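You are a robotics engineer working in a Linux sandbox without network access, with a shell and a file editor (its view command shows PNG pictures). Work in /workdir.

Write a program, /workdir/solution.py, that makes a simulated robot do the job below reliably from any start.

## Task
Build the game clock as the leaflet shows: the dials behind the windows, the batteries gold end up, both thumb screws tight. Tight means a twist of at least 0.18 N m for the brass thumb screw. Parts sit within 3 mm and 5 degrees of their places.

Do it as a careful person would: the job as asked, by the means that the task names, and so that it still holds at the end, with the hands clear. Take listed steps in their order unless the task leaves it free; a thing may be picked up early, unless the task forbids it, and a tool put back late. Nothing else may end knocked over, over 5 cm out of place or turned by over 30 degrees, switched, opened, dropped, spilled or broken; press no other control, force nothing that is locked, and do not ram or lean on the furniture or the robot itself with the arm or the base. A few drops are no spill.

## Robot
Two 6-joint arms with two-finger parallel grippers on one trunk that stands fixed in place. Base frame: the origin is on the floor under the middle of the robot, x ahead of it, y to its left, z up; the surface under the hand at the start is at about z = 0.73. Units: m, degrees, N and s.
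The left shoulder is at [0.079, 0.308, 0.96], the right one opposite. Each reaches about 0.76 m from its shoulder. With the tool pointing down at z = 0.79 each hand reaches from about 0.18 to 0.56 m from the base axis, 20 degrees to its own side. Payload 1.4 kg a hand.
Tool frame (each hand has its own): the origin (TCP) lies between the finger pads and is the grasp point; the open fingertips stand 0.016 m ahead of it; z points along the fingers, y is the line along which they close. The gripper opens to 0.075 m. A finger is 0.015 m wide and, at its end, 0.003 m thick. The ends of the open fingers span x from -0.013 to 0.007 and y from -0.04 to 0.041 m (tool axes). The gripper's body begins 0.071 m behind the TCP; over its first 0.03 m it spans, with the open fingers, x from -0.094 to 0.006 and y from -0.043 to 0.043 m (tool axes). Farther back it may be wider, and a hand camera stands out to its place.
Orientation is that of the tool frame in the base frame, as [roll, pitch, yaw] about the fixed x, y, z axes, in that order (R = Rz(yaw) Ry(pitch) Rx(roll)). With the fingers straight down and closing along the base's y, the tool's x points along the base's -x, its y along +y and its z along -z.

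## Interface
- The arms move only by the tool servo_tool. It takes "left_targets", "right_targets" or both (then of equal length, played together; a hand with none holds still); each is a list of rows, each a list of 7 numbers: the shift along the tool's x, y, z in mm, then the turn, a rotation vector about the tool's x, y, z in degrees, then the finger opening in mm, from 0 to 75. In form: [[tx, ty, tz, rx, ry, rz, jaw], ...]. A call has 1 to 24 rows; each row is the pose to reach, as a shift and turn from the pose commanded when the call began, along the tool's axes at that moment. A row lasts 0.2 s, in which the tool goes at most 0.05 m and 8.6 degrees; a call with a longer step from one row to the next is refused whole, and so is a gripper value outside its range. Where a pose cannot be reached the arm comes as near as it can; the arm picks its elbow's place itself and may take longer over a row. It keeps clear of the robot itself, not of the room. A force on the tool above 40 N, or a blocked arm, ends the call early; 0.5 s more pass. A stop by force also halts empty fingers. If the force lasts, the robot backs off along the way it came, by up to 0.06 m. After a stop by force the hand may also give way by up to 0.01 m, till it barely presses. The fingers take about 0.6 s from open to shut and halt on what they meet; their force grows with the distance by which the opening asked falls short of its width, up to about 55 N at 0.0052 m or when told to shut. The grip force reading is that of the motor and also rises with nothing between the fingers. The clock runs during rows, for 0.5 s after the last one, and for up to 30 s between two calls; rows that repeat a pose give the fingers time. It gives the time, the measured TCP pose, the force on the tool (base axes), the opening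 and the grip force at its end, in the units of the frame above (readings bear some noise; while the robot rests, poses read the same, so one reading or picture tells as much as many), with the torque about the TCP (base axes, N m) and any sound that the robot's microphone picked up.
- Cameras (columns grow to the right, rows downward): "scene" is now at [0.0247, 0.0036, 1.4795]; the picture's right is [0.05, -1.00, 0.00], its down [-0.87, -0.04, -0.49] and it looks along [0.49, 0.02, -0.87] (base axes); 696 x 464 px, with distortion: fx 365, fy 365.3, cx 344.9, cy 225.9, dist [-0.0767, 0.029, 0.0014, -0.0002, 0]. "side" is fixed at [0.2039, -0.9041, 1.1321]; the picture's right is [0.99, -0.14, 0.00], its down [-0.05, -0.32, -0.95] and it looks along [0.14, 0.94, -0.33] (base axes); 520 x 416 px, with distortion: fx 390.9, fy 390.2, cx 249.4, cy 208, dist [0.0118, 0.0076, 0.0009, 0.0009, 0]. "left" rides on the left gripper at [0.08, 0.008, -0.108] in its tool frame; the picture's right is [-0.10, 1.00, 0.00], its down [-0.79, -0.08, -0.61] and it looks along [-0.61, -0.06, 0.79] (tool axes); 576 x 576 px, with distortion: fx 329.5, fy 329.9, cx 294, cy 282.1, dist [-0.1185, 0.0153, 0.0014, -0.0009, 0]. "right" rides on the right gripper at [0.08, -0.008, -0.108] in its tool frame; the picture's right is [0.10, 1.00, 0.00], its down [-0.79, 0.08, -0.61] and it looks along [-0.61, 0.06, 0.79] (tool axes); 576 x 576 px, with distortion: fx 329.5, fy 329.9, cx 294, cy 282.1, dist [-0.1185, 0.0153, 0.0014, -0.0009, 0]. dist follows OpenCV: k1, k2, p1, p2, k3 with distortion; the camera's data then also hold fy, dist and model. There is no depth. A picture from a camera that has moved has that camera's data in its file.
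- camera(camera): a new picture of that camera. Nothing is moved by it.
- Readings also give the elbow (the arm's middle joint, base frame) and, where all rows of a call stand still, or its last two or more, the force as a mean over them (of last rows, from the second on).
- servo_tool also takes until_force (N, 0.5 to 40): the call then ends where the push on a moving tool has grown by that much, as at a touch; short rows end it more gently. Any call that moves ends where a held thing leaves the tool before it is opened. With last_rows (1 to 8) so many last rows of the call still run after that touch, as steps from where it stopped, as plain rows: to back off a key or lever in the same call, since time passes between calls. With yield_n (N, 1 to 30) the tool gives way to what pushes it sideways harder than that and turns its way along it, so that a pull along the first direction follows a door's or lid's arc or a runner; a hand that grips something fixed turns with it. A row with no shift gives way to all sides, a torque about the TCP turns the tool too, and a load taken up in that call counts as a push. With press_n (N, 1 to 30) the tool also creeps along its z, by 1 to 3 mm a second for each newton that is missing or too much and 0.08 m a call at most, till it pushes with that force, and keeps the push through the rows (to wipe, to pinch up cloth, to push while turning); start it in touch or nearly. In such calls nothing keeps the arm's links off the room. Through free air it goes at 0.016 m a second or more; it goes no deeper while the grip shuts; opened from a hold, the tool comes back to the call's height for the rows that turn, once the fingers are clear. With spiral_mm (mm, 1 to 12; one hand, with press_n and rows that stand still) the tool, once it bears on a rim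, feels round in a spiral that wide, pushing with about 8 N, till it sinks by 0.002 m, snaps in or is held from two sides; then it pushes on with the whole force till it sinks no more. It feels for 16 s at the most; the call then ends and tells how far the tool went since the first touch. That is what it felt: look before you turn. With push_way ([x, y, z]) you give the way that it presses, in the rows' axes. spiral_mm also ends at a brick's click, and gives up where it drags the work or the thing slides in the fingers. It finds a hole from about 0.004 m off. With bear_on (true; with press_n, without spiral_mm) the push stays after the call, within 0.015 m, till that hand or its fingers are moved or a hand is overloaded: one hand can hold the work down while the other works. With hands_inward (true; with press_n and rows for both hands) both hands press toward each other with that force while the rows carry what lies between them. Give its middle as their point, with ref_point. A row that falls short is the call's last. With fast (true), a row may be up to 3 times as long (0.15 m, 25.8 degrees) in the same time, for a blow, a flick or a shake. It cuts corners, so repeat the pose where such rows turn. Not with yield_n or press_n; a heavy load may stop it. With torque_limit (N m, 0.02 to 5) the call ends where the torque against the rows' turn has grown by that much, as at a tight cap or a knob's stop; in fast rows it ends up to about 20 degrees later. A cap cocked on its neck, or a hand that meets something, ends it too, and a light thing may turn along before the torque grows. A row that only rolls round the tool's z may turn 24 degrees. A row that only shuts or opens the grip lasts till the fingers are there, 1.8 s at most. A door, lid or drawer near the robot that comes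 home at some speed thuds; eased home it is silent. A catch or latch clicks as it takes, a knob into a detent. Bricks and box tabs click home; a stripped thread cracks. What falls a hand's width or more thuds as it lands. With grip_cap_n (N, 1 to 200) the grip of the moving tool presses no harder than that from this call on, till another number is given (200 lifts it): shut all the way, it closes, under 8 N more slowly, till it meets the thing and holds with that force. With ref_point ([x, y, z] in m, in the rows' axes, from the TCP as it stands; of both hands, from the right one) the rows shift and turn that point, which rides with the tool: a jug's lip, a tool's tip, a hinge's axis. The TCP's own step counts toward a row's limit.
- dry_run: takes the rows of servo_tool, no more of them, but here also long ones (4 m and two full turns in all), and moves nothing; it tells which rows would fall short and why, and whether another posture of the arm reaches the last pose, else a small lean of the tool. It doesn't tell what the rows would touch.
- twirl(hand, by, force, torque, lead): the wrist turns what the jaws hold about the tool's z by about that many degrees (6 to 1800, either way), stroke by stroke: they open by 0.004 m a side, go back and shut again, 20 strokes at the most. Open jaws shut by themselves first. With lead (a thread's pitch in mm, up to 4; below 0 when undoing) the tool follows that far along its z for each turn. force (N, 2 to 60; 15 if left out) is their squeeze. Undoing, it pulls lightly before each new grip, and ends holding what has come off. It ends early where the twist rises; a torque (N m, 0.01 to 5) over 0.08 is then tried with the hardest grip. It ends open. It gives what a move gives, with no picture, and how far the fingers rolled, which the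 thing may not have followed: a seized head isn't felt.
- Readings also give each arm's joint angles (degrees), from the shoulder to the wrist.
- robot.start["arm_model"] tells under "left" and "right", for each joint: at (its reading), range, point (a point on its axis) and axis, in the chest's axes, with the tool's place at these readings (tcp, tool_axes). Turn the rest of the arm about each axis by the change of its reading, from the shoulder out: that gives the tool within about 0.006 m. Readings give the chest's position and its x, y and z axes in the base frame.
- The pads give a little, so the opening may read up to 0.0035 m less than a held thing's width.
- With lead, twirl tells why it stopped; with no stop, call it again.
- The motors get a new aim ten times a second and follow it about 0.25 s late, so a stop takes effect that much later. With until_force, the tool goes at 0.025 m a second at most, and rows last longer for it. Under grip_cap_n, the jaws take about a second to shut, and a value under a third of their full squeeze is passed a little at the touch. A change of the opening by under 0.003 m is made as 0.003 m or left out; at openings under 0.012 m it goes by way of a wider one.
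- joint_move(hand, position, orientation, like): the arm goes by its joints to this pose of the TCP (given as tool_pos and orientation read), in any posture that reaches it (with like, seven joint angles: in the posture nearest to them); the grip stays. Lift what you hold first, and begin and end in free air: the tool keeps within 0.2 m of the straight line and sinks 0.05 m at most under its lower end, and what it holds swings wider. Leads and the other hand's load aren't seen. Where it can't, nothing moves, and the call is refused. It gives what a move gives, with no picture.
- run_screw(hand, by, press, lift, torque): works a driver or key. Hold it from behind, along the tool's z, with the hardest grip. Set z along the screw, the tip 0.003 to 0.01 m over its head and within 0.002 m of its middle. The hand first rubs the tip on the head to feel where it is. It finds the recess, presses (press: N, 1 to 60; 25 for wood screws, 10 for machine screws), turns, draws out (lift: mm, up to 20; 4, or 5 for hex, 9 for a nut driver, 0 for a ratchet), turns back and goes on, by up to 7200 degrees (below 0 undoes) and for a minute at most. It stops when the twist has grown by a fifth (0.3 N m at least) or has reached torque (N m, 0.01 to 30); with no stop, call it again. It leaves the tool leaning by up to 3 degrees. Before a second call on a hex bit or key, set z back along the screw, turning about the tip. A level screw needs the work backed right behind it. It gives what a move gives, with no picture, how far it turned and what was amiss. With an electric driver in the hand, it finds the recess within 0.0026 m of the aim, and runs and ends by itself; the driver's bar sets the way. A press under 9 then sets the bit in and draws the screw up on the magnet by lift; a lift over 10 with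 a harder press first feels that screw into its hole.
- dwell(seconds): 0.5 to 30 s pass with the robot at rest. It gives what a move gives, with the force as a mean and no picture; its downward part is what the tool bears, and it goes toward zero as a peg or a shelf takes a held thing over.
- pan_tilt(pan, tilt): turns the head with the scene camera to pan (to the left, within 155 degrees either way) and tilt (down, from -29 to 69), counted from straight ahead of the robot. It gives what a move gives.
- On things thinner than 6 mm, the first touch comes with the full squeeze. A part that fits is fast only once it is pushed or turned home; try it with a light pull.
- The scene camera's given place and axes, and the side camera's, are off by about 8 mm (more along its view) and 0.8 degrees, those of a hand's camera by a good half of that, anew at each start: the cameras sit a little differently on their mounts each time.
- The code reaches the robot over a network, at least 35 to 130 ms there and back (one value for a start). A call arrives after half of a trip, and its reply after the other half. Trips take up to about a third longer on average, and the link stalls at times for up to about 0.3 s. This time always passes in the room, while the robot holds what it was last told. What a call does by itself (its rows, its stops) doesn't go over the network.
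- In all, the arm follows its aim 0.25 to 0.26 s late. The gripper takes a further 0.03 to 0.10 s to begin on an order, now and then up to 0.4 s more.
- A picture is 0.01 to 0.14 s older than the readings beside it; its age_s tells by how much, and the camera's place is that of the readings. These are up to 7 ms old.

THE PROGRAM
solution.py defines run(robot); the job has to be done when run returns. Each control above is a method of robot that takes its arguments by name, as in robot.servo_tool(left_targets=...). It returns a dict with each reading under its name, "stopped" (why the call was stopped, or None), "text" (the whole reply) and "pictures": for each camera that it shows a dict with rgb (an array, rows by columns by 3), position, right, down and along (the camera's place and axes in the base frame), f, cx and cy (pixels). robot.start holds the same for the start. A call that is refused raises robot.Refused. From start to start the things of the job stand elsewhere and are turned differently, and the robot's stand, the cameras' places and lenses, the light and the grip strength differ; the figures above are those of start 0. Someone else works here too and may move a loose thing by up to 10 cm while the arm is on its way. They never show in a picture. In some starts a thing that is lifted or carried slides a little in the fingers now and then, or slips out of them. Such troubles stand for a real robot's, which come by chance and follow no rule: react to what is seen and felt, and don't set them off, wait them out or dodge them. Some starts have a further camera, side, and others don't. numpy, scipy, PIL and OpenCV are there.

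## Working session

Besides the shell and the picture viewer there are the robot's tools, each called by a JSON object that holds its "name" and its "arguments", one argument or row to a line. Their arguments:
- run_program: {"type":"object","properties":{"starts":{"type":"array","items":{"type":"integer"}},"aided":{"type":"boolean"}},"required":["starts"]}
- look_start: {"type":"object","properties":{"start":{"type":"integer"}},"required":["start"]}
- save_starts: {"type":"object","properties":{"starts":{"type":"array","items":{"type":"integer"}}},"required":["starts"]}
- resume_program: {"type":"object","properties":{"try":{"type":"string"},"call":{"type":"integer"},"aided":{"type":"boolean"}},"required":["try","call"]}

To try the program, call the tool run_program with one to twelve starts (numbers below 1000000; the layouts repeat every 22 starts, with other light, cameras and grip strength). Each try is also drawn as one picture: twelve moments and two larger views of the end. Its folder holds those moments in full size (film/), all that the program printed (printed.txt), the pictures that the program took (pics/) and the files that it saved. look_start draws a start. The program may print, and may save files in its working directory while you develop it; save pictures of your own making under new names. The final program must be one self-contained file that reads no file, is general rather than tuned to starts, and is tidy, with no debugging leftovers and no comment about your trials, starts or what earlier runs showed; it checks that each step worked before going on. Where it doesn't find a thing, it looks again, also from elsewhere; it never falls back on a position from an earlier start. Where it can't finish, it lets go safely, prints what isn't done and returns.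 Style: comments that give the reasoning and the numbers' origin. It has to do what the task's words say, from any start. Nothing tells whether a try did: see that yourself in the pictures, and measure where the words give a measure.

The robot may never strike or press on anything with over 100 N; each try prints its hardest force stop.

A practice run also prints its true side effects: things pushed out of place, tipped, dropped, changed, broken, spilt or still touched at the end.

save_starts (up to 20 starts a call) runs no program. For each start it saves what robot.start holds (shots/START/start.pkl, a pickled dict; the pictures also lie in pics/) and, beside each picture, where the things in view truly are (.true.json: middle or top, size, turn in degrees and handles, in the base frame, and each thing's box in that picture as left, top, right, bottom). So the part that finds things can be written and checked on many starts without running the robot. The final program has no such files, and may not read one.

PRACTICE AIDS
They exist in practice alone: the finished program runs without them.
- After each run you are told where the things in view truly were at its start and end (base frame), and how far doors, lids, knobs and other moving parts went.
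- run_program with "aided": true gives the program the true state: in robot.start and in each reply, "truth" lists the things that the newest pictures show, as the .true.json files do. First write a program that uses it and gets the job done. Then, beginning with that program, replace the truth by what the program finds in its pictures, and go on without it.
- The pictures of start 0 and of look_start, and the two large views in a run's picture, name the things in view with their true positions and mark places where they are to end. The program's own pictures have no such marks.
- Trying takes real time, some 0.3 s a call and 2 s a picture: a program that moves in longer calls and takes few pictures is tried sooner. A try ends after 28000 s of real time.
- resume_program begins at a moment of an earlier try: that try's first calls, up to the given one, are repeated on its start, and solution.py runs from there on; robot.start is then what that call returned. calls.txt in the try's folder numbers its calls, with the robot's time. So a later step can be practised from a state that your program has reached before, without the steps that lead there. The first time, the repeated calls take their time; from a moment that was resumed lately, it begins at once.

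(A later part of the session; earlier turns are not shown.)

```bash
cd /workdir; cat src/65_looking.py; cat dev/vw.py; sed -n 260,330p src/60_motion.py
```

```text
# -------------------------------------------------------------------------------- looking

class Scout:
    """Chooses where to look from, out of a pool of postures whose camera faces downward."""

    def __init__(self, world, hands):
        self.world, self.hands, self.pool = world, hands, {}
        for hand in hands:
            # Swing, shoulder, elbow, the hand's pitch, its lean and its roll.
            q = world.rng.uniform((-100, -25, -65, -70, -50, -112), (100, 85, 60, 30, 50, 112), (20000, 6)) * DEG
            q[:, 3] -= q[:, 1] + q[:, 2]
            T = hand.arm.tool(q)
            x, y, z = T[:, :3, 3].T
            self.pool[hand] = q[(room(q) > 10 * DEG) & (x > 0.15) & (z > TABLE + 0.06) & (z < TABLE + 0.42) &
                                (np.hypot(x - hand.arm.base[0, 3], y - hand.arm.base[1, 3]) > 0.18) &
                                ((T @ hand.arm.eye())[:, 2, 2] < -0.3)]
        ground = world.ground
        cells = ground.points.reshape(*ground.SIZE, 3)[::3, ::3]
        self.spots = cells[(ground.reach[::3, ::3] < 0.85) & (cells[..., 0] > 0.1)] + 0.015 * Z
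        self.covered, self.lure = np.zeros(len(self.spots)), 1.0

    def postures(self, hand):
        """Those of the pool that keep wrist and camera off the walls."""
        ground, q = self.world.ground, self.pool[hand]
        frames = hand.arm.frames(q)
        points = np.stack([frames[3], frames[-1], frames[-1] @ hand.arm.eye()])[..., :3, 3]
        return q[ground.at(ground.room, points).min(0) > 0.08]

    def quality(self, hand, q, points, scene=None):
        """How well points show from postures: 1 from 0.3 m straight above, 0 if not at all."""
        arm = hand.arm
        cameras = arm.tool(q) @ arm.eye()
        seen = apply(inv(cameras), points)
        shows = ~lookup(cv2.dilate(arm.mask(hand.jaw, 15).astype(np.uint8), np.ones((41, 41))) > 0,
                        arm.lens.project(seen))
        for camera, rays, clear in zip(cameras, seen, shows) if scene else ():
            rays = rays[clear]
            depth = cast([(shape, inv(camera) @ T) for shape, T in scene], rays / rays[:, 2:])[0]
            clear[clear] = depth > rays[:, 2]
        distance = norm(seen)
        steep = np.clip((cameras[:, None, 2, 3] - points[:, 2]) / distance * 1.4, 0, 1)
        return shows * steep * 0.3 / np.maximum(distance, 0.15)

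    def go(self, hand, q, scores, floor, clearance=0.025):
        """Takes a hand to the best of these postures that it can get to. Returns that one."""
        order = np.argsort(-scores)[:40]
        order = order[scores[order] > 0]
        if not len(order):
            return None
        low = hand.spheres(hand.arm, q[order], hand.jaw)
        fine = (low[0][..., 2] - low[1]).min(1) > TABLE + floor
        fine &= hand.clearance(q[order], carried=hand.burden()) > clearance
        for i in order[fine][:4]:
            if hand.route(hand.arm.q, q[i], hand.burden()):
                hand.travel(q[i])
                return q[i]
        return None

    def forget(self, point, radius):
        """Takes the table as not yet seen, above all round a point where something was lost."""
        self.covered[:] = 0
        self.lure = 0.05 + np.exp(-(norm((self.spots - point)[:, :2]) / radius) ** 2)

    def sweep(self, hand):
        """Takes the picture that shows the most of the table not yet seen. Returns its gain."""
        world, ground = self.world, self.world.ground
        beyond = (ground.at(ground.inside, self.spots) < 0) * ground.at(ground.strange, self.spots)
        # Where no table shows and no part is known, there is something to be made out.
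        riddle = (ground.at(ground.apart, self.spots) < 0.01) & (ground.at(ground.inside, self.spots) > 0.02) & \
            (ground.at(ground.reach, self.spots) < 0.72)
        want = self.lure * (0.25 ** (self.covered + beyond) + 2 * riddle * 0.6 ** self.covered)
        q = world.rng.permutation(self.postures(hand))[:1000]
        # Until all is known, the hand stays well above the tallest part.
        q = q[hand.arm.tool(q)[:, 2, 3] > TABLE + 0.19]
        effort = 1 + 0.1 * np.abs(q - hand.arm.q).max(1)
        q = q[np.argsort(-(np.minimum(self.quality(hand, q, self.spots), 1) ** 2 @ want) / effort)[:40]]
        tall = [(t.shape, t.pose()) for t in world.named("case", "closed case", "movement")
                if not isinstance(t.parent, Thing)]
        gains = np.minimum(self.quality(hand, q, self.spots, tall), 1) ** 2
        if self.go(hand, q, gains @ want / (1 + 0.1 * np.abs(q - hand.arm.q).max(1)), 0.16) is None:
            return 0
        hand.look()
        gain = np.minimum(self.quality(hand, hand.arm.q[None], self.spots, tall)[0], 1) ** 2
        self.covered += gain
        return gain @ want

    def inspect(self, hand, thing, distance=0.2):
        """Looks at a thing from near by, from another side than the last time if possible."""
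        world, arm = self.world, hand.arm
        points = apply(thing.pose(), thing.shape.skin[::len(thing.shape.skin) // 25])
        q = self.postures(hand)
        way = (arm.tool(q) @ arm.eye())[:, :3, 3] - thing.middle()
        near = np.exp(-(np.log(norm(way) / (distance + 0.6 * thing.shape.radius)) / 0.45) ** 2)
        near *= np.clip(angle_between(way, arm.camera()[:3, 3] - thing.middle()) / (35 * DEG), 0.3, 1)
        near *= unit(way)[:, 2].clip(0) ** 0.5
        order = np.argsort(-np.nan_to_num(near) * (self.quality(hand, q, points[::4]) > 0).mean(1) ** 3)[:40]
        others = [(t.shape, t.pose()) for t in world.things if t is not thing and t.kind != "pane"]
        share = (self.quality(hand, q[order], points, others) > 0).mean(1)
        scores = near[order] * share ** 3 * (share > 0.5) / (1 + 0.1 * np.abs(q[order] - arm.q).max(1))
        if self.go(hand, q[order], scores, 0.03) is None:
            return False
        hand.look()
        return thing.seen == world.pictures
"""vw.py run idx... : re-digests logged looks from their snapshots. idx may be n or n:x0,y0,size (crop)"""
from rr import *
def looks(run): return [x for x in load(run) if x[0]=='look']
def redo(x,log=True):
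    w=World.__new__(World);w.arms,w.things,P,w.pictures,w.case,w.sought=pickle.loads(x[4]);arms,things=w.arms,w.things
    for t in things:
        t.shape=SHAPES[t.kind]
        t.jarred=getattr(t,'jarred',True)
        if os.environ.get('CALM') and isinstance(t.parent,Arm) and t.kind!='pane':
            t.jarred=False;t.play=w.doubt(t,spread((3,.1,3),(.3,float(os.environ["SW"]),.3)),t.parent.tool()@pose(p=PAD*Z))
        if not hasattr(t,"speed"): t.speed,t.track=np.zeros(3),None
    w.time=0
    w.P=np.zeros((72+240,)*2);w.P[:len(P),:len(P)]=P;w.ground=Ground(arms);w.rng=np.random.default_rng(0);w.excused=[];w.ground.inside+=1;w.astray=set(os.environ.get('ASTRAY','').split(','))-{''}
    if log: w.note=lambda arm,view,k,f,tag:f and print('     %s %s sc %.2f sup %.2f ag %.2f sp %.2f sh %.2f st %.1f/%.1f'%(k,tag,f.score,f.support,f.agree,f.spill,f.share,*f.dev),f.motion/np.repeat((MM,DEG),3))
    a=w.arms[x[1]=='right'];p=pic(x[2]);return w,a,w.digest(a,p),p
def tile(ims,n=3):
    ims=ims+[0*ims[0]]*(-len(ims)%n) if len(ims)>n else ims
    return np.vstack([np.hstack(ims[i:i+n]) for i in range(0,len(ims),n)])
if __name__=='__main__':
    L=looks(sys.argv[1]);print(len(L),'looks');ims=[];raw='raw' in sys.argv;quiet='q' in sys.argv
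    for s in sys.argv[2:]:
        if s in('raw','q'): continue
        i,*c=s.split(':');print('look',i);w,a,v,p=redo(L[int(i)],not quiet)
        x0,y0,n=map(int,c[0].split(',')) if c else (0,0,576);k=576/n
        im=cv2.resize(bright(p['rgb'],v.exposure),None,fx=k,fy=k,interpolation=cv2.INTER_CUBIC) if raw else draw(w,a,v,p['rgb'],k)
        ims.append(cv2.resize(im[int(y0*k):int(y0*k)+(576 if c else 480),int(x0*k):int(x0*k)+576],(576,576 if c else 480)))
    save('a',tile(ims))
                    return corners[1 + (i == 0):3] + [goal] * (j > 0)
        # In a tight corner, some posture off the straight way may still lead round.
        vias = (ups[1] + downs[1]) / 2 + self.world.rng.normal(0, 20 * DEG, (150, 6))
        for via in vias[self.clearance(vias, carried=carried) > 0.025][:25]:
            corners = [start, ups[1], via, downs[1], goal]
            if all(clear(*corners[k:k + 2], *rule) for k in (0, 3, 2, 1)):
                return corners[1:]
        return None

    def travel(self, goal):
        """Goes to a posture by a free way, easing into each corner."""
        if room(goal) < 0:
            raise Trouble(f"a place is out of the {self.arm.name} arm's reach")
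        corners = self.route(self.arm.q, goal, self.burden())
        if corners is None:
            raise Trouble(f"the {self.arm.name} arm finds no free way")
        path = [self.arm.q]
        for corner in corners:
            poses = self.arm.tool(np.linspace(path[-1], corner, 9))
            steps = gap(poses[:-1], poses[1:])
            pace = 0.6 if self.load > 3 else 1
            count = int(max(norm(steps[:, :3]).sum() / 0.03, norm(steps[:, 3:]).sum() / (6 * DEG)) / pace) + 3
            ease = np.interp(np.arange(1, count + 1), np.arange(count + 1), np.r_[0, np.cumsum(
                np.minimum(np.minimum(np.arange(1, count + 1), np.arange(count, 0, -1)), 3))])
            path += list(path[-1] + np.outer(ease / ease[-1], corner - path[-1]))
        self.follow(path[1:], free=False)
        before = self.arm.tool()  # DEV
        if not self.command(self.aim):
            self.sync()
        if norm(gap(before, self.arm.tool())[:3]) > 2 * MM: say("  anchor", gap(before, self.arm.tool()))  # DEV
        if np.abs(goal - self.arm.q).max() > 4 * DEG:
            self.sync()
            raise Trouble(f"the {self.arm.name} arm did not get where it was sent")

    def rise(self, lift):
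        """Backs off upward, as the hand came."""
        higher = self.raised(self.arm.q, lift, spare=2 * DEG)
        self.follow(np.linspace(self.arm.q, higher, int(lift / 0.01) + 2)[1:], free=False)

    def park(self):
        """Takes the arm out of the way: drawn in, high, and as far to its side as there is room.
        With a load it stays out over the table."""
        rests = np.array([(np.sign(self.arm.base[1, 3]) * aside, *bends, 0, 0) for aside in (45, 30, 15, 0)
                          for bends in [(0, 10, -25), (15, -5, -25)] * bool(self.held()) or [(-15, 5, -10)]]) * DEG
        rest = rests[np.argmax(np.minimum(self.clearance(rests, carried=self.burden(), alone=True), 0.028))]
        if np.abs(self.arm.q - rest).max() > 5 * DEG:
            self.travel(rest)

    def look(self):
        picture = self.robot.camera(camera=self.arm.name)["pictures"][self.arm.name]
        self.log("look", picture)  # DEV
        return self.world.digest(self.arm, picture)

    def log(self, *a):  # DEV
        pass  # DEV
```

```bash
cd /workdir; cp final_058.py solution.py; ls; diff -r src src_058 | head -150
```

```text
build.py
dev
final_058.py
pics
runs
shots
solution.py
src
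src_058
start0
v
diff -r src/75_planning.py src_058/75_planning.py
44d43
<         self.lies = (0, 45), (25, 35), (40, 0)
194,196c193
<         # The rough costs may be wrong for a whole way of lying, so after the best few all are sampled.
<         order = np.argsort(total)[:np.isfinite(total).sum()]
<         for n, i in enumerate(np.r_[order[:12], order[12::len(order) // 48 + 1]]):
---
>         for n, i in enumerate(np.argsort(total)[:60]):
205,208c202,204
<         """The like for a rocker on its side, which no grip can lay flat. It is let go face down,
<         slanting, with its far end on the table. If no grip allows that, it is let go leaning 50
<         degrees sideways; from there the lower finger rolls it back as often as not."""
<         grips, ground, scene = self.grips["rocker"], self.world.ground, self.world.obstacles(thing)
---
>         """The like for a rocker on its side, which no grip can lay flat. It is let go leaning
>         50 degrees, and falls by itself from 33 degrees on."""
>         grips, scene = self.grips["rocker"], self.world.obstacles(thing)
211,220c207,211
<         # Farther out, it could not be taken up again at every bearing.
<         places = self.world.rng.permutation(self.places(12))
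<         places = places[ground.at(ground.reach, places[:, :3, 3]) < 0.45][:1500]
<         places = places[np.argsort(-self.elbow_room("rocker", places, scene, 0.05), kind="stable")[:60]]
<         for lie in self.lies:
<             goals = np.concatenate([alike("rocker", T @ shifted(resting("rocker", lie), 3 * MM * Z)) for T in places])
<             costs = take + self.stances(goals[:, None] @ grips.tool, grips.width + NARROW, scene, 3 * MM,
<                                         cost=take.min(0), usable=lambda tools: tools[..., 2, 2] < -0.3)
<             if np.isfinite(costs.min()):
<                 break
---
>         places = self.world.rng.permutation(self.places(12))[:1500]
>         places = places[np.argsort(-self.elbow_room("rocker", places, scene, 0.06), kind="stable")[:60]]
>         goals = np.concatenate([alike("rocker", T @ shifted(resting("rocker", (40, 0)), 4 * MM * Z)) for T in places])
>         costs = take + self.stances(goals[:, None] @ grips.tool, grips.width + NARROW, scene, 3 * MM,
>                                     cost=take.min(0), usable=lambda tools: tools[..., 2, 2] < -0.5)
```

```bash
cd /workdir; cat src/75_planning.py
```

```text
# ------------------------------------------------------------------------------- planning
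# Costs are sums of small numbers, 1 for a mild drawback; what can't be done costs infinity.

RISE = 0.04  # how far the hand comes straight down on a part, and lifts it
STROKE_GAP = 10 * MM  # how much wider than a screw's head the fingers go back round it
FETCH = 14  # seconds from choosing a grip until the fingers shut, as a rule
STOPOVER = 4  # the cost of putting a part down to grip it anew
# The upright hand round the head of a screw that stands in the case, every 15 degrees of roll.
TWIRLS = pose(about(Z, np.arange(24) * 15 * DEG) @ FLANGE[:3, :3], 0.137 * Z)
# The shut hand with its fingertips at the origin, pointing down and out to any way, at any roll.
SHOVES = np.array([pose(about(Z, way) @ about(Y, -lean) @ about(Z, roll) @ FLANGE[:3, :3]) @ pose(p=-16 * MM * Z)
                   for way, lean, roll in grid(range(0, 360, 45), (0, 12, 26, 40), range(0, 360, 30)) * DEG])
# The rocker as a hook, hanging down and out along x with its lower end at the origin; and the
# patch of table under the hand that holds it so.
HOOKS = np.vstack([alike("rocker", pose(about(Z, way) @ about(Y, -lean)) @ pose(p=np.array([50, 0, -4]) * MM))
                   for way, lean in grid((-20, -10, 0, 10, 20), (90, 100, 110, 120)) * DEG])
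LANE = Shape([box("dark", (-330, 30), (-115, 115), (-12, -10))])


def cheapest(costs):
    return np.unravel_index(np.argmin(costs), costs.shape)


class Move:
    """One carrying of a thing: the hand, its grip, and the thing's poses as they suit that grip.

    end: the number of the goal that it goes to, or None for a stopover.
    """

    def __init__(self, hand, grips, grip, start, goal, end):
        self.hand, self.grip, self.start, self.goal, self.end = hand, grip, start, goal, end
        self.tool, self.width = grips.tool[grip], grips.width[grip]
        self.approach, self.opening = grips.approach[grip], grips.opening[grip]


class Planner:
    """Chooses hands, grips and places. Its tables of costs run over (pose, hand, grip)."""

    def __init__(self, world, hands):
        self.world, self.hands = world, hands
        self.grips = {kind: Grips(kind) for kind in PINCHES}
        self.seats = seats(self.grips)
        self.reserved = []  # (shape, pose) of places that are kept free for the hook
        self.lies = (0, 45), (25, 35), (40, 0)

    def strain(self, tools, low=0, high=RISE):
        """The cost of each hand's posture (last axis) on the straight way up from tool poses."""
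        ends = np.array([shifted(tools, np.multiply.outer(rise, Z)) for rise in (low, high)])
        costs = []
        for hand in self.hands:
            q = solve(hand.arm.base @ nudge(hand.arm.errors[4]), ends) - hand.arm.errors[0]
            # The wrist's stop comes sooner by its offset; with the arm far out, by nearly twice that.
            spare = np.minimum(room(q), room(q + hand.arm.errors[0] * (0, 0, 0, 1.8, 0, 0))).min(0)
            cost = np.interp(spare / DEG, (4, 9, 14, 20), (2, 0.5, 0.15, 0))
            cost += np.clip(np.abs(q[0, ..., 4]) / (40 * DEG) - 1, 0, 2)
            costs.append(np.where(spare > 4 * DEG, cost, np.inf))
        # The wrist has to stay off the slab that the arms stand on.
        wrist = apply(ends[0], inv(FLANGE)[:3, 3])
        slab = np.where((wrist[..., 0] < 0.21) & (wrist[..., 2] < 0.96), np.inf, 0)
        return np.stack(costs, -1) + slab[..., None]

    def stances(self, tools, width, scene, low=0, high=RISE, cost=0, usable=workable):
        """The costs of tools (pose, grip) that are open so wide, among the things of a scene."""
        low, width, cost = (np.broadcast_to(a, tools.shape[:2]) for a in (low, width, cost))
        cost = cost + 3 * np.abs(tools[..., 2, 1])
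        costs = np.full((*tools.shape[:2], 2), np.inf)
        some = usable(tools) & np.isfinite(cost)
        costs[some] = cost[some, None] + self.strain(tools[some], low[some], high)
        for hand, table in zip(self.hands, np.moveaxis(costs, -1, 0)):
            for share in (0, 0.5, 1):
                some = np.isfinite(table)
                if some.any():
                    rise = low[some] + share * (high - low[some])
                    q = hand.arm.angles(shifted(tools[some], np.outer(rise, Z)))
                    clear = hand.clearance(q, width[some], scene=scene, cap=0.012, alone=True)
                    table[some] += np.where(clear > 3 * MM, 0.7 * (1 - clear / 0.012) ** 2, np.inf)
        return np.swapaxes(costs, 1, 2)

    def picks(self, thing, T, ghosts=(), gone=()):
        """The poses that are like T, and the costs of the grips on a thing that lies so.

        ghosts: (shape, pose) of what will be there by then. gone: things that will not.
        """
        world, grips, poses = self.world, self.grips[thing.kind], alike(thing.kind, T)
        tools = poses[:, None] @ grips.approach
        # A grip that has failed twice is given up, if the thing can be shoved instead.
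        tried = sum(norm((tools - failure) * (1, 1, 1, 10)).sum(-1) < 0.8 for failure in thing.failures)
        cost = np.where((tried > 1) & (thing.kind not in ("case", "pane")), np.inf, 3.0 * tried)
        inside = [(t.shape, T @ t.local) for t in world.children(thing)]
        scene = world.obstacles(thing, *gone) + list(ghosts)
        costs = self.stances(tools, grips.opening, scene + inside, cost=cost)
        costs[:, [hand.held() not in (None, thing) for hand in self.hands]] = np.inf
        # On the way down, nothing should stand between the thing and the camera.
        v, g = np.nonzero(np.isfinite(costs).any(1))
        sight = apply(tools[v, g], np.linspace(PAD * Z, EYE, 9)[1:]) + np.outer(np.linspace(0, RISE / 2, 9)[1:], Z)
        costs[v, :, g] += 1.5 * (nearest(sight, np.zeros(8), scene, 0.01) < MM)[:, None]
        if thing.kind == "pane" and isinstance(thing.parent, Thing):
            # The holder needs room to turn with the pane.
            v, g = np.nonzero(np.isfinite(costs).any(1) & (grips.opening > grips.width + WIDE + MM))
            turned = tools[v, g] @ inv(poses[v] @ grips.tool[g]) @ thing.parent.pose()
            points = self.outline("pane holder", turned)
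            scene = world.obstacles(thing.parent, *gone) + list(ghosts)
            tight = nearest(points, np.zeros(points.shape[1]), scene, 0.01) < 3 * MM
            costs[v[tight], :, g[tight]] += 20
        return poses, costs

    def holding(self, thing):
        """The same for a thing that is in a hand: only the grip that it has is possible."""
        grips = self.grips[thing.kind]
        off = gap(inv(thing.local), grips.tool)
        costs = np.full((1, 2, len(off)), np.inf)
        costs[0, self.world.arms.index(thing.parent),
              np.argmin(norm(off[:, :3]) + 0.05 * norm(off[:, 3:]) + 1e-4 * grips.cost)] = 0
        return thing.pose()[None], costs

    def puts(self, thing, seat, T):
        """The same for a seat, with the case at pose T."""
        grips, poses = self.grips[seat.kind], T @ seat.poses
        scene = self.world.obstacles(self.world.case, thing)
        costs = self.stances(poses[:, None] @ grips.tool, grips.width + NARROW, scene,
                             seat.drop, seat.over, seat.cost)
        for move in seat.failures:
            costs[:, self.hands.index(move.hand), move.grip] += 0.7
            costs[move.end, self.hands.index(move.hand)] += 0.7
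        return poses, costs

    def places(self, yaws):
        """Poses on a 2 cm grid on the table, where it is known and within reach."""
        ground, every = self.world.ground, np.s_[::2, ::2]
        fine = (ground.inside > 0.02) & (ground.apart > 0) & (ground.reach < 0.56) & (ground.reach > 0.18)
        spots = pose(p=ground.points.reshape(*ground.SIZE, 3)[every][fine[every]])
        return (spots[:, None] @ pose(about(Z, np.arange(yaws) * 2 * np.pi / yaws))).reshape(-1, 4, 4)

    def outline(self, kind, poses):
        """Points about 10 mm apart along the edges of the box round a kind, and along its floor."""
        shape = SHAPES[kind]
        ticks = [np.linspace(a, b, int((b - a) / 0.012) + 2) for a, b in zip(shape.low, shape.high)]
        edges = [grid(*[t if j == k else t[[0, -1]] for j, t in enumerate(ticks)]) for k in range(3)]
        return apply(poses, np.vstack(edges + [grid(ticks[0], shape.middle[1:2], shape.low[2:])]))

    def elbow_room(self, kind, poses, scene, cap):
        """How far a kind at these poses stays from other things, the unknown and the table's edge."""
        ground, points = self.world.ground, self.outline(kind, poses)
        known = np.minimum(ground.at(ground.inside, points) + 0.01, ground.at(ground.apart, points) + 0.02)
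        return np.minimum(known.min(1), nearest(points, np.zeros(points.shape[1]), scene, cap))

    def stopovers(self, thing, scene):
        """Poses on the table in which a thing could be left: the poses, rough costs of the
        grips there, and a fee for each."""
        kind, grips, found = thing.kind, self.grips[thing.kind], []
        for n, rest in enumerate(RESTING[kind]):
            upright = kind in ROUND and abs(rest[2, 2]) > 0.99
            places = self.world.rng.permutation(self.places(1 if upright else 12))[:1500]
            free = self.elbow_room(kind, places @ rest, scene, 0.05)
            # Not only the roomiest, which may all be out of one hand's reach.
            order = np.argsort(-free + self.world.rng.uniform(0, 0.04, len(free)))[:120 if n else 400]
            order = order[free[order] > 0.015]
            tools = alike(kind, rest)[:, None] @ grips.tool
            some = workable(tools)
            widths = np.broadcast_to(grips.opening, some.shape)[some]
            some[some] = (apply(tools[some], hand_points(widths))[..., 2] - HAND_RADII).min(1) > 0
            costs = np.full((len(grips.tool), len(order), 2), np.inf)
            np.minimum.at(costs, np.nonzero(some)[1], self.strain(places[order] @ tools[some][:, None]))
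            found.append((places[order] @ rest, np.moveaxis(costs, 0, -1),
                          STOPOVER + (n > 0) + 30 * (0.05 - free[order])))
        return map(np.concatenate, zip(*found))

    def plan(self, thing, goals, puts, ghosts=(), aside=False):
        """The cost of bringing a thing to one of the goals, and the next Move on that way.

        aside: that move has to be to a stopover, clear of the ghosts (things still to come).
        """
        grips = self.grips[thing.kind]
        starts, picks = self.holding(thing) if thing.root() else self.picks(thing, thing.ahead(FETCH))
        take, onward = picks.min(0) + grips.cost, puts.min(0)

        def move(goals, puts, final):
            end, h, g = cheapest(take + puts)
            return Move(self.hands[h], grips, g, starts[picks[:, h, g].argmin()], goals[end], end if final else None)

        best = np.inf if aside else (take + onward).min(), move(goals, puts, True)
        # The pane could not be taken up again from the table.
        if best[0] < STOPOVER + 2 or thing.kind == "pane" and not aside:
            return best
        reserved = self.reserved * (thing.kind != "rocker")
        poses, rough, fees = self.stopovers(thing, self.world.obstacles(thing) + reserved + list(ghosts))
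        if not len(poses):
            return best
        # What the rest of the way costs with each grip, and from each stopover.
        for _ in range(3):
            rest = fees + (rough + grips.cost + onward).min((1, 2))
            onward = np.minimum(onward, (rough + rest[:, None, None]).min(0))
        total = (take + rough).min((1, 2)) + rest
        # The rough costs may be wrong for a whole way of lying, so after the best few all are sampled.
        order = np.argsort(total)[:np.isfinite(total).sum()]
        for n, i in enumerate(np.r_[order[:12], order[12::len(order) // 48 + 1]]):
            if total[i] < best[0] - 0.5 and (n < 12 or np.isinf(best[0])):
                stops, there = self.picks(thing, poses[i], ghosts)
                cost = (take + there).min() + fees[i] + (there + grips.cost + onward).min()
                if cost < best[0]:
                    best = cost, move(stops, there, False)
        return best

    def topple(self, thing):
        """The like for a rocker on its side, which no grip can lay flat. It is let go face down,
        slanting, with its far end on the table. If no grip allows that, it is let go leaning 50
        degrees sideways; from there the lower finger rolls it back as often as not."""
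        grips, ground, scene = self.grips["rocker"], self.world.ground, self.world.obstacles(thing)
        starts, picks = self.holding(thing) if thing.root() else self.picks(thing, thing.pose())
        take = picks.min(0) + grips.cost
        # Farther out, it could not be taken up again at every bearing.
        places = self.world.rng.permutation(self.places(12))
        places = places[ground.at(ground.reach, places[:, :3, 3]) < 0.45][:1500]
        places = places[np.argsort(-self.elbow_room("rocker", places, scene, 0.05), kind="stable")[:60]]
        for lie in self.lies:
            goals = np.concatenate([alike("rocker", T @ shifted(resting("rocker", lie), 3 * MM * Z)) for T in places])
            costs = take + self.stances(goals[:, None] @ grips.tool, grips.width + NARROW, scene, 3 * MM,
                                        cost=take.min(0), usable=lambda tools: tools[..., 2, 2] < -0.3)
            if np.isfinite(costs.min()):
                break
        end, h, g = cheapest(costs)
        return costs.min(), Move(self.hands[h], grips, g, starts[picks[:, h, g].argmin()], goals[end], None)

    def stuck(self, thing, gone=()):
        """Whether a part lies so that no grip can get at it."""
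        return not (thing.root() or np.isfinite(self.picks(thing, thing.pose(), gone=gone)[1]).any())

    def shove(self, thing, gone=()):
        """How shut fingertips best push a stuck part out into the open, by 3, 6 or 9 cm: the
        hand and the tool's first and last pose. None if there is no way."""
        T, middle, scene = thing.pose(), thing.middle(), self.world.obstacles(thing)
        body, best = apply(T, thing.shape.body), (np.inf, None)
        for way in about(Z, np.arange(24) * 15 * DEG) @ X:
            # The tips come down 12 mm behind the part, to 4.5 mm above what it lies on.
            tip = np.r_[middle[:2], body[:, 2].min() + 4.5 * MM] + way * ((body - middle) @ way).min()
            tools = shifted(SHOVES, (tip + np.outer(np.arange(-12, 90, 10) * MM, way))[:, None])
            costs = self.stances(tools[:1], 0, self.world.obstacles(), cost=2 + 2 * SHOVES[:, 2, 2])[0]
            path = shifted(T, np.outer(np.arange(10) * 0.01, way))
            free = self.elbow_room(thing.kind, path, scene, 0.03)
            for n in (3, 6, 9):
                if costs.min() > best[0] or np.isinf(costs.min()) or free[:n + 1].min() < min(free[0], 5 * MM) - 2 * MM:
                    break
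                there = self.stances(tools[n - 1:n + 2], 0, scene, cost=np.where(np.isinf(costs.min(0)), np.inf, 0))
                costs = np.maximum(costs, there.max(0))
                take = (self.picks(thing, path[n], gone=gone)[1] + self.grips[thing.kind].cost).min()
                # If that does not free it, another shove may; but not from farther out.
                far = self.world.ground.at(self.world.ground.reach, path[n, :3, 3]) > 0.5
                total = costs.min() + (take if far else min(take, 10)) + 100 * (0.03 - free[n]) + 0.1 * n
                if total < best[0]:
                    h, g = cheapest(costs)
                    best = total, (self.hands[h], tools[0, g], tools[n + 1, g])
        return best[1]

    def haul(self, holder, home, hook, loose):
        """How the rocker, held as a hook, swings the near end of the pane's holder toward the
        robot; or back, given the holder's home. Fingertips would only slide over the holder.

        Returns the hook's poses (step, goal), the costs of the grips for each goal, the holder's
        last pose, and the loose parts in the way. Reserves the room for all that.
        """
        world, grips, ends = self.world, self.grips["rocker"], alike("pane", holder.pose())
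        h, k = cheapest(np.array([norm(apply(ends, 0.095 * X) - hand.arm.base[:3, 3]) for hand in self.hands]))
        hand, T, shares = self.hands[h], ends[k], np.linspace(0, 1, 5)
        x, y, _ = apply(inv(T), hand.arm.base[:3, 3] if home is None else T[:3, 3] + like("pane", home, T)[:3, 0])
        # The pane can be pinched once it points at the shoulder within about 25 degrees.
        angle = np.arctan2(y, x) if home is not None else np.sign(y) * np.clip(
            np.arctan2(abs(y), x) - 25 * DEG, 20 * DEG, 55 * DEG)
        # Pushed sideways at one end, the holder turns about the other.
        path = T @ pose(about(Z, shares * angle), -0.085 * X) @ pose(p=0.085 * X)
        # The hook starts 10 mm off the holder's side, and creeps away from its corner.
        spots = np.c_[85 - 10 * shares, -np.sign(y) * (41 - 9 * shares), 12 + 0 * shares] * MM
        points = np.array([apply(at, spot) for at, spot in zip(path, spots)])
        out = points - hand.arm.base[:3, 3]
        lanes = pose(about(Z, np.arctan2(out[:, 1], out[:, 0])), points)
        way, outline = lanes[:, None] @ HOOKS, self.outline("pane holder", path)
        tools, fixed = way[:, :, None] @ grips.tool, world.obstacles(holder, *loose)
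        scenes = [[(holder.shape, at)] + [(t.shape, at @ t.local) for t in world.children(holder)] for at in path]
        body = apply(way[0], hook.shape.body)
        cost = np.where(nearest(body, np.zeros(body.shape[1]), scenes[0], 0.01) > 2 * MM, 0, np.inf)[:, None]
        for step, scene in zip(tools, scenes):
            cost = self.stances(step, grips.width, fixed + scene, cost=cost, usable=lambda t: t[..., 2, 2] < 0)[:, h]
        goal, g = np.nonzero(np.isfinite(cost))
        if not len(g) or nearest(outline, np.zeros(outline.shape[1]), fixed, 0.01).min() < 3 * MM:
            raise Trouble("there is no way to move the pane's holder", holder)
        spheres = hand.spheres(hand.arm, hand.arm.angles(tools[:, goal, g].reshape(-1, 4, 4)), 0.012)
        loose = [t for t in loose if t.parent is None and t is not hook]
        meets = np.zeros((len(loose), len(g)), bool)
        for thing, row in zip(loose, meets):
            scene = [(thing.shape, thing.pose())]
            row[:] = np.minimum(nearest(*spheres, scene, 0.02).reshape(len(path), -1).min(0),
                                nearest(outline, np.zeros(outline.shape[1]), scene, 0.02).min()) < 0.012
        costs = np.full((len(HOOKS), 2, len(grips.tool)), np.inf)
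        costs[goal, h, g] = np.where(meets.any(0), np.inf, cost[goal, g] / len(path))
        self.reserved = [(LANE, lanes[0]), (LANE, lanes[-1])] + [(holder.shape, at) for at in path]
        blockers = meets[:, np.argmin(cost[goal, g] + 100 * meets.sum(0))]
        return way, costs, path[-1], [t for t, blocks in zip(loose, blockers) if blocks]

    def twirls(self, sites, seat, scene=None):
        """The least cost of turning a screw with the case at each of these sites; the wrist needs
        30 degrees to either side. Without a scene, only the joints' ranges count."""
        tools = sites[:, None] @ pose(p=seat.local[:3, 3] * (1, 1, 0)) @ TWIRLS
        costs = self.strain(tools, -0.01, 0.03) if scene is None else np.swapaxes(
            self.stances(tools, 23.6 * MM + STROKE_GAP, scene, -3 * MM, 0.025), 1, 2)
        return np.max([np.roll(costs, k, 1) for k in range(-2, 3)], 0).min((1, 2))

    def stroke(self, screw):
        """The best way to turn a screw that stands in the case: the hand, its grip, and the
        screw's poses (in the case) from the beginning of a stroke to its end."""
        grips, case = self.grips["screw"], self.world.case
        poses = pose(about(Z, -np.arange(24) * 15 * DEG), screw.local[:3, 3])
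        costs = self.stances(case.pose() @ poses[:, None] @ grips.tool, grips.width + STROKE_GAP,
                             self.world.obstacles(screw), -3 * MM, 0.025, 3 * grips.cost)
        costs += (angle_between(grips.tool[:, :3, 2], -Z) / (20 * DEG)) ** 2
        # From 30 to 150 degrees a stroke; short strokes take long.
        lengths = range(3, 12)
        runs = np.array([np.mean([np.roll(costs, -k, 0) for k in range(n)], 0) + 10 / (n - 1) for n in lengths])
        n, first, h, g = cheapest(runs)
        if not np.isfinite(runs.min()):
            raise Trouble("no hand can get at a screw to turn it", case)
        return self.hands[h], grips.tool[g], np.roll(poses, -first, 0)[:lengths[n]]

    def site(self, case, todo, loose):
        """Where the case is best put for the seats still to do, of which the first must be
        possible there. Returns that pose and the loose parts in the way; None if it stays."""
        world, ground = self.world, self.world.ground
        sites = np.concatenate([case.pose()[None], self.places(24)])
        cost = sum(np.minimum(self.twirls(sites, seat), 12) for seat in self.seats[-2:])
        order = np.r_[0, 1 + np.argsort(cost[1:] + world.rng.uniform(0, 6, len(sites) - 1))[:4000]]
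        sites, cost = sites[order], cost[order]
        fixed = world.obstacles(case, *[t for t in loose if t.kind != "pane"]) + self.reserved
        fee = np.where(self.elbow_room("case", sites, fixed, 0.02) > 0.012, 2.0, np.inf)
        points = self.outline("case", sites)
        cost += 20 * np.maximum(0.1 - ground.at(ground.free, points).min(1), 0)
        # A part close beside the case is hard to get at, and one closer still has to go first.
        apart = np.array([nearest(points, np.zeros(points.shape[1]), [(t.shape, t.pose())] * (not t.root()), 0.15)
                          for t in loose])
        fee += np.where(apart < 0.02, STOPOVER + 1, np.maximum(1.5 - 25 * apart, 0)).sum(0)
        fee[0] = 0
        order = np.r_[0, 1 + np.argsort((cost + fee)[1:] + world.rng.uniform(0, 4, len(sites) - 1))[:250]]
        sites, cost, apart = sites[order], (cost + fee)[order], apart[:, order]

        order = [seat.kind for seat in todo]

        def take(thing, ghosts=(), gone=()):
            costs = (self.holding(thing) if thing.root() else self.picks(thing, thing.pose(), ghosts, gone))[1]
            return (costs.min(0) + self.grips[thing.kind].cost).T

        def in_turn(thing, ghosts=()):
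            """The costs of a part's grips once the parts before it are gone."""
            before = [t for t in loose if t.kind in order[:order.index(thing.kind)]]
            return take(thing, ghosts, [case] + before)

        def way(there, takes, detour, g=slice(None)):
            return np.minimum((there + takes[g]).min((-1, -2)), there.min((-1, -2)) + takes.min() + detour)

        def effort(takes, sites=slice(None)):
            total = 0
            for n, (seat, g, there) in enumerate(works):
                ways = [way(there[sites], takes[t], np.inf if t.kind == "pane" else STOPOVER + 3, g)
                        for t in takes if t.kind == seat.kind]
                # What can't be done here takes another move of the case, but not once that is shut.
                total += np.minimum(np.mean(ways or [0], 0), 1000 if not n else 14 if seat in self.seats[:7] else 40)
            return total

        works = []
        for seat in todo:
            some = np.arange(len(seat.poses)) % (1 + (seat.kind in ROUND)) == 0
            v, g = np.nonzero(np.isfinite(seat.cost) & some[:, None])
            tools = sites[:, None] @ seat.poses[v] @ self.grips[seat.kind].tool[g]
            works.append((seat, g, self.strain(tools, seat.drop[v, g], seat.over) + seat.cost[v, g, None]))
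        takes = {thing: in_turn(thing) for thing in loose if thing.kind in order}
        cost[1:] += way(self.strain(sites[1:, None] @ self.grips["case"].tool), take(case), STOPOVER + 3)
        # The best few are checked with the case standing there, in the way of the fingers.
        best, hopes = (np.inf, 0, []), cost + effort(takes)
        for n, i in enumerate(np.argsort(hopes)[:30]):
            if hopes[i] >= best[0] or n >= 10 and best[0] < hopes[i] + 20:
                break
            near = {t: d[i] for t, d in zip(loose, apart) if d[i] < 0.15 and t in takes}
            # The case may come to stand 8 mm nearer to a part than planned.
            ghosts = {t: shifted(sites[i], 8 * MM * bool(i) * unit((t.middle() - sites[i, :3, 3]) * (1, 1, 0)))
                      for t in near}
            barred = {t: in_turn(t, [(case.shape, ghosts[t])]) for t in near}
            blockers = [t for t in near if i and (near[t] < 0.02 or barred[t].min() > take(t).min() + STOPOVER + 1)]
            total = cost[i] + effort(takes | {t: barred[t] for t in near if t not in blockers}, i)
            total += sum(take(t).min() + (STOPOVER + 1) * (near[t] >= 0.02) for t in blockers)
            built = fixed + [(SHAPES[s.kind], sites[i] @ s.local) for s in self.seats[6:9]]
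            total += sum(20 * np.isinf(self.twirls(sites[[i]], seat, built)[0]) for seat in self.seats[-2:])
            if total < best[0]:
                best = total, i, blockers
        self.dev = best[0], hopes.min(), hopes[0]  # DEV
        return (sites[best[1]], best[2]) if best[1] else None
```

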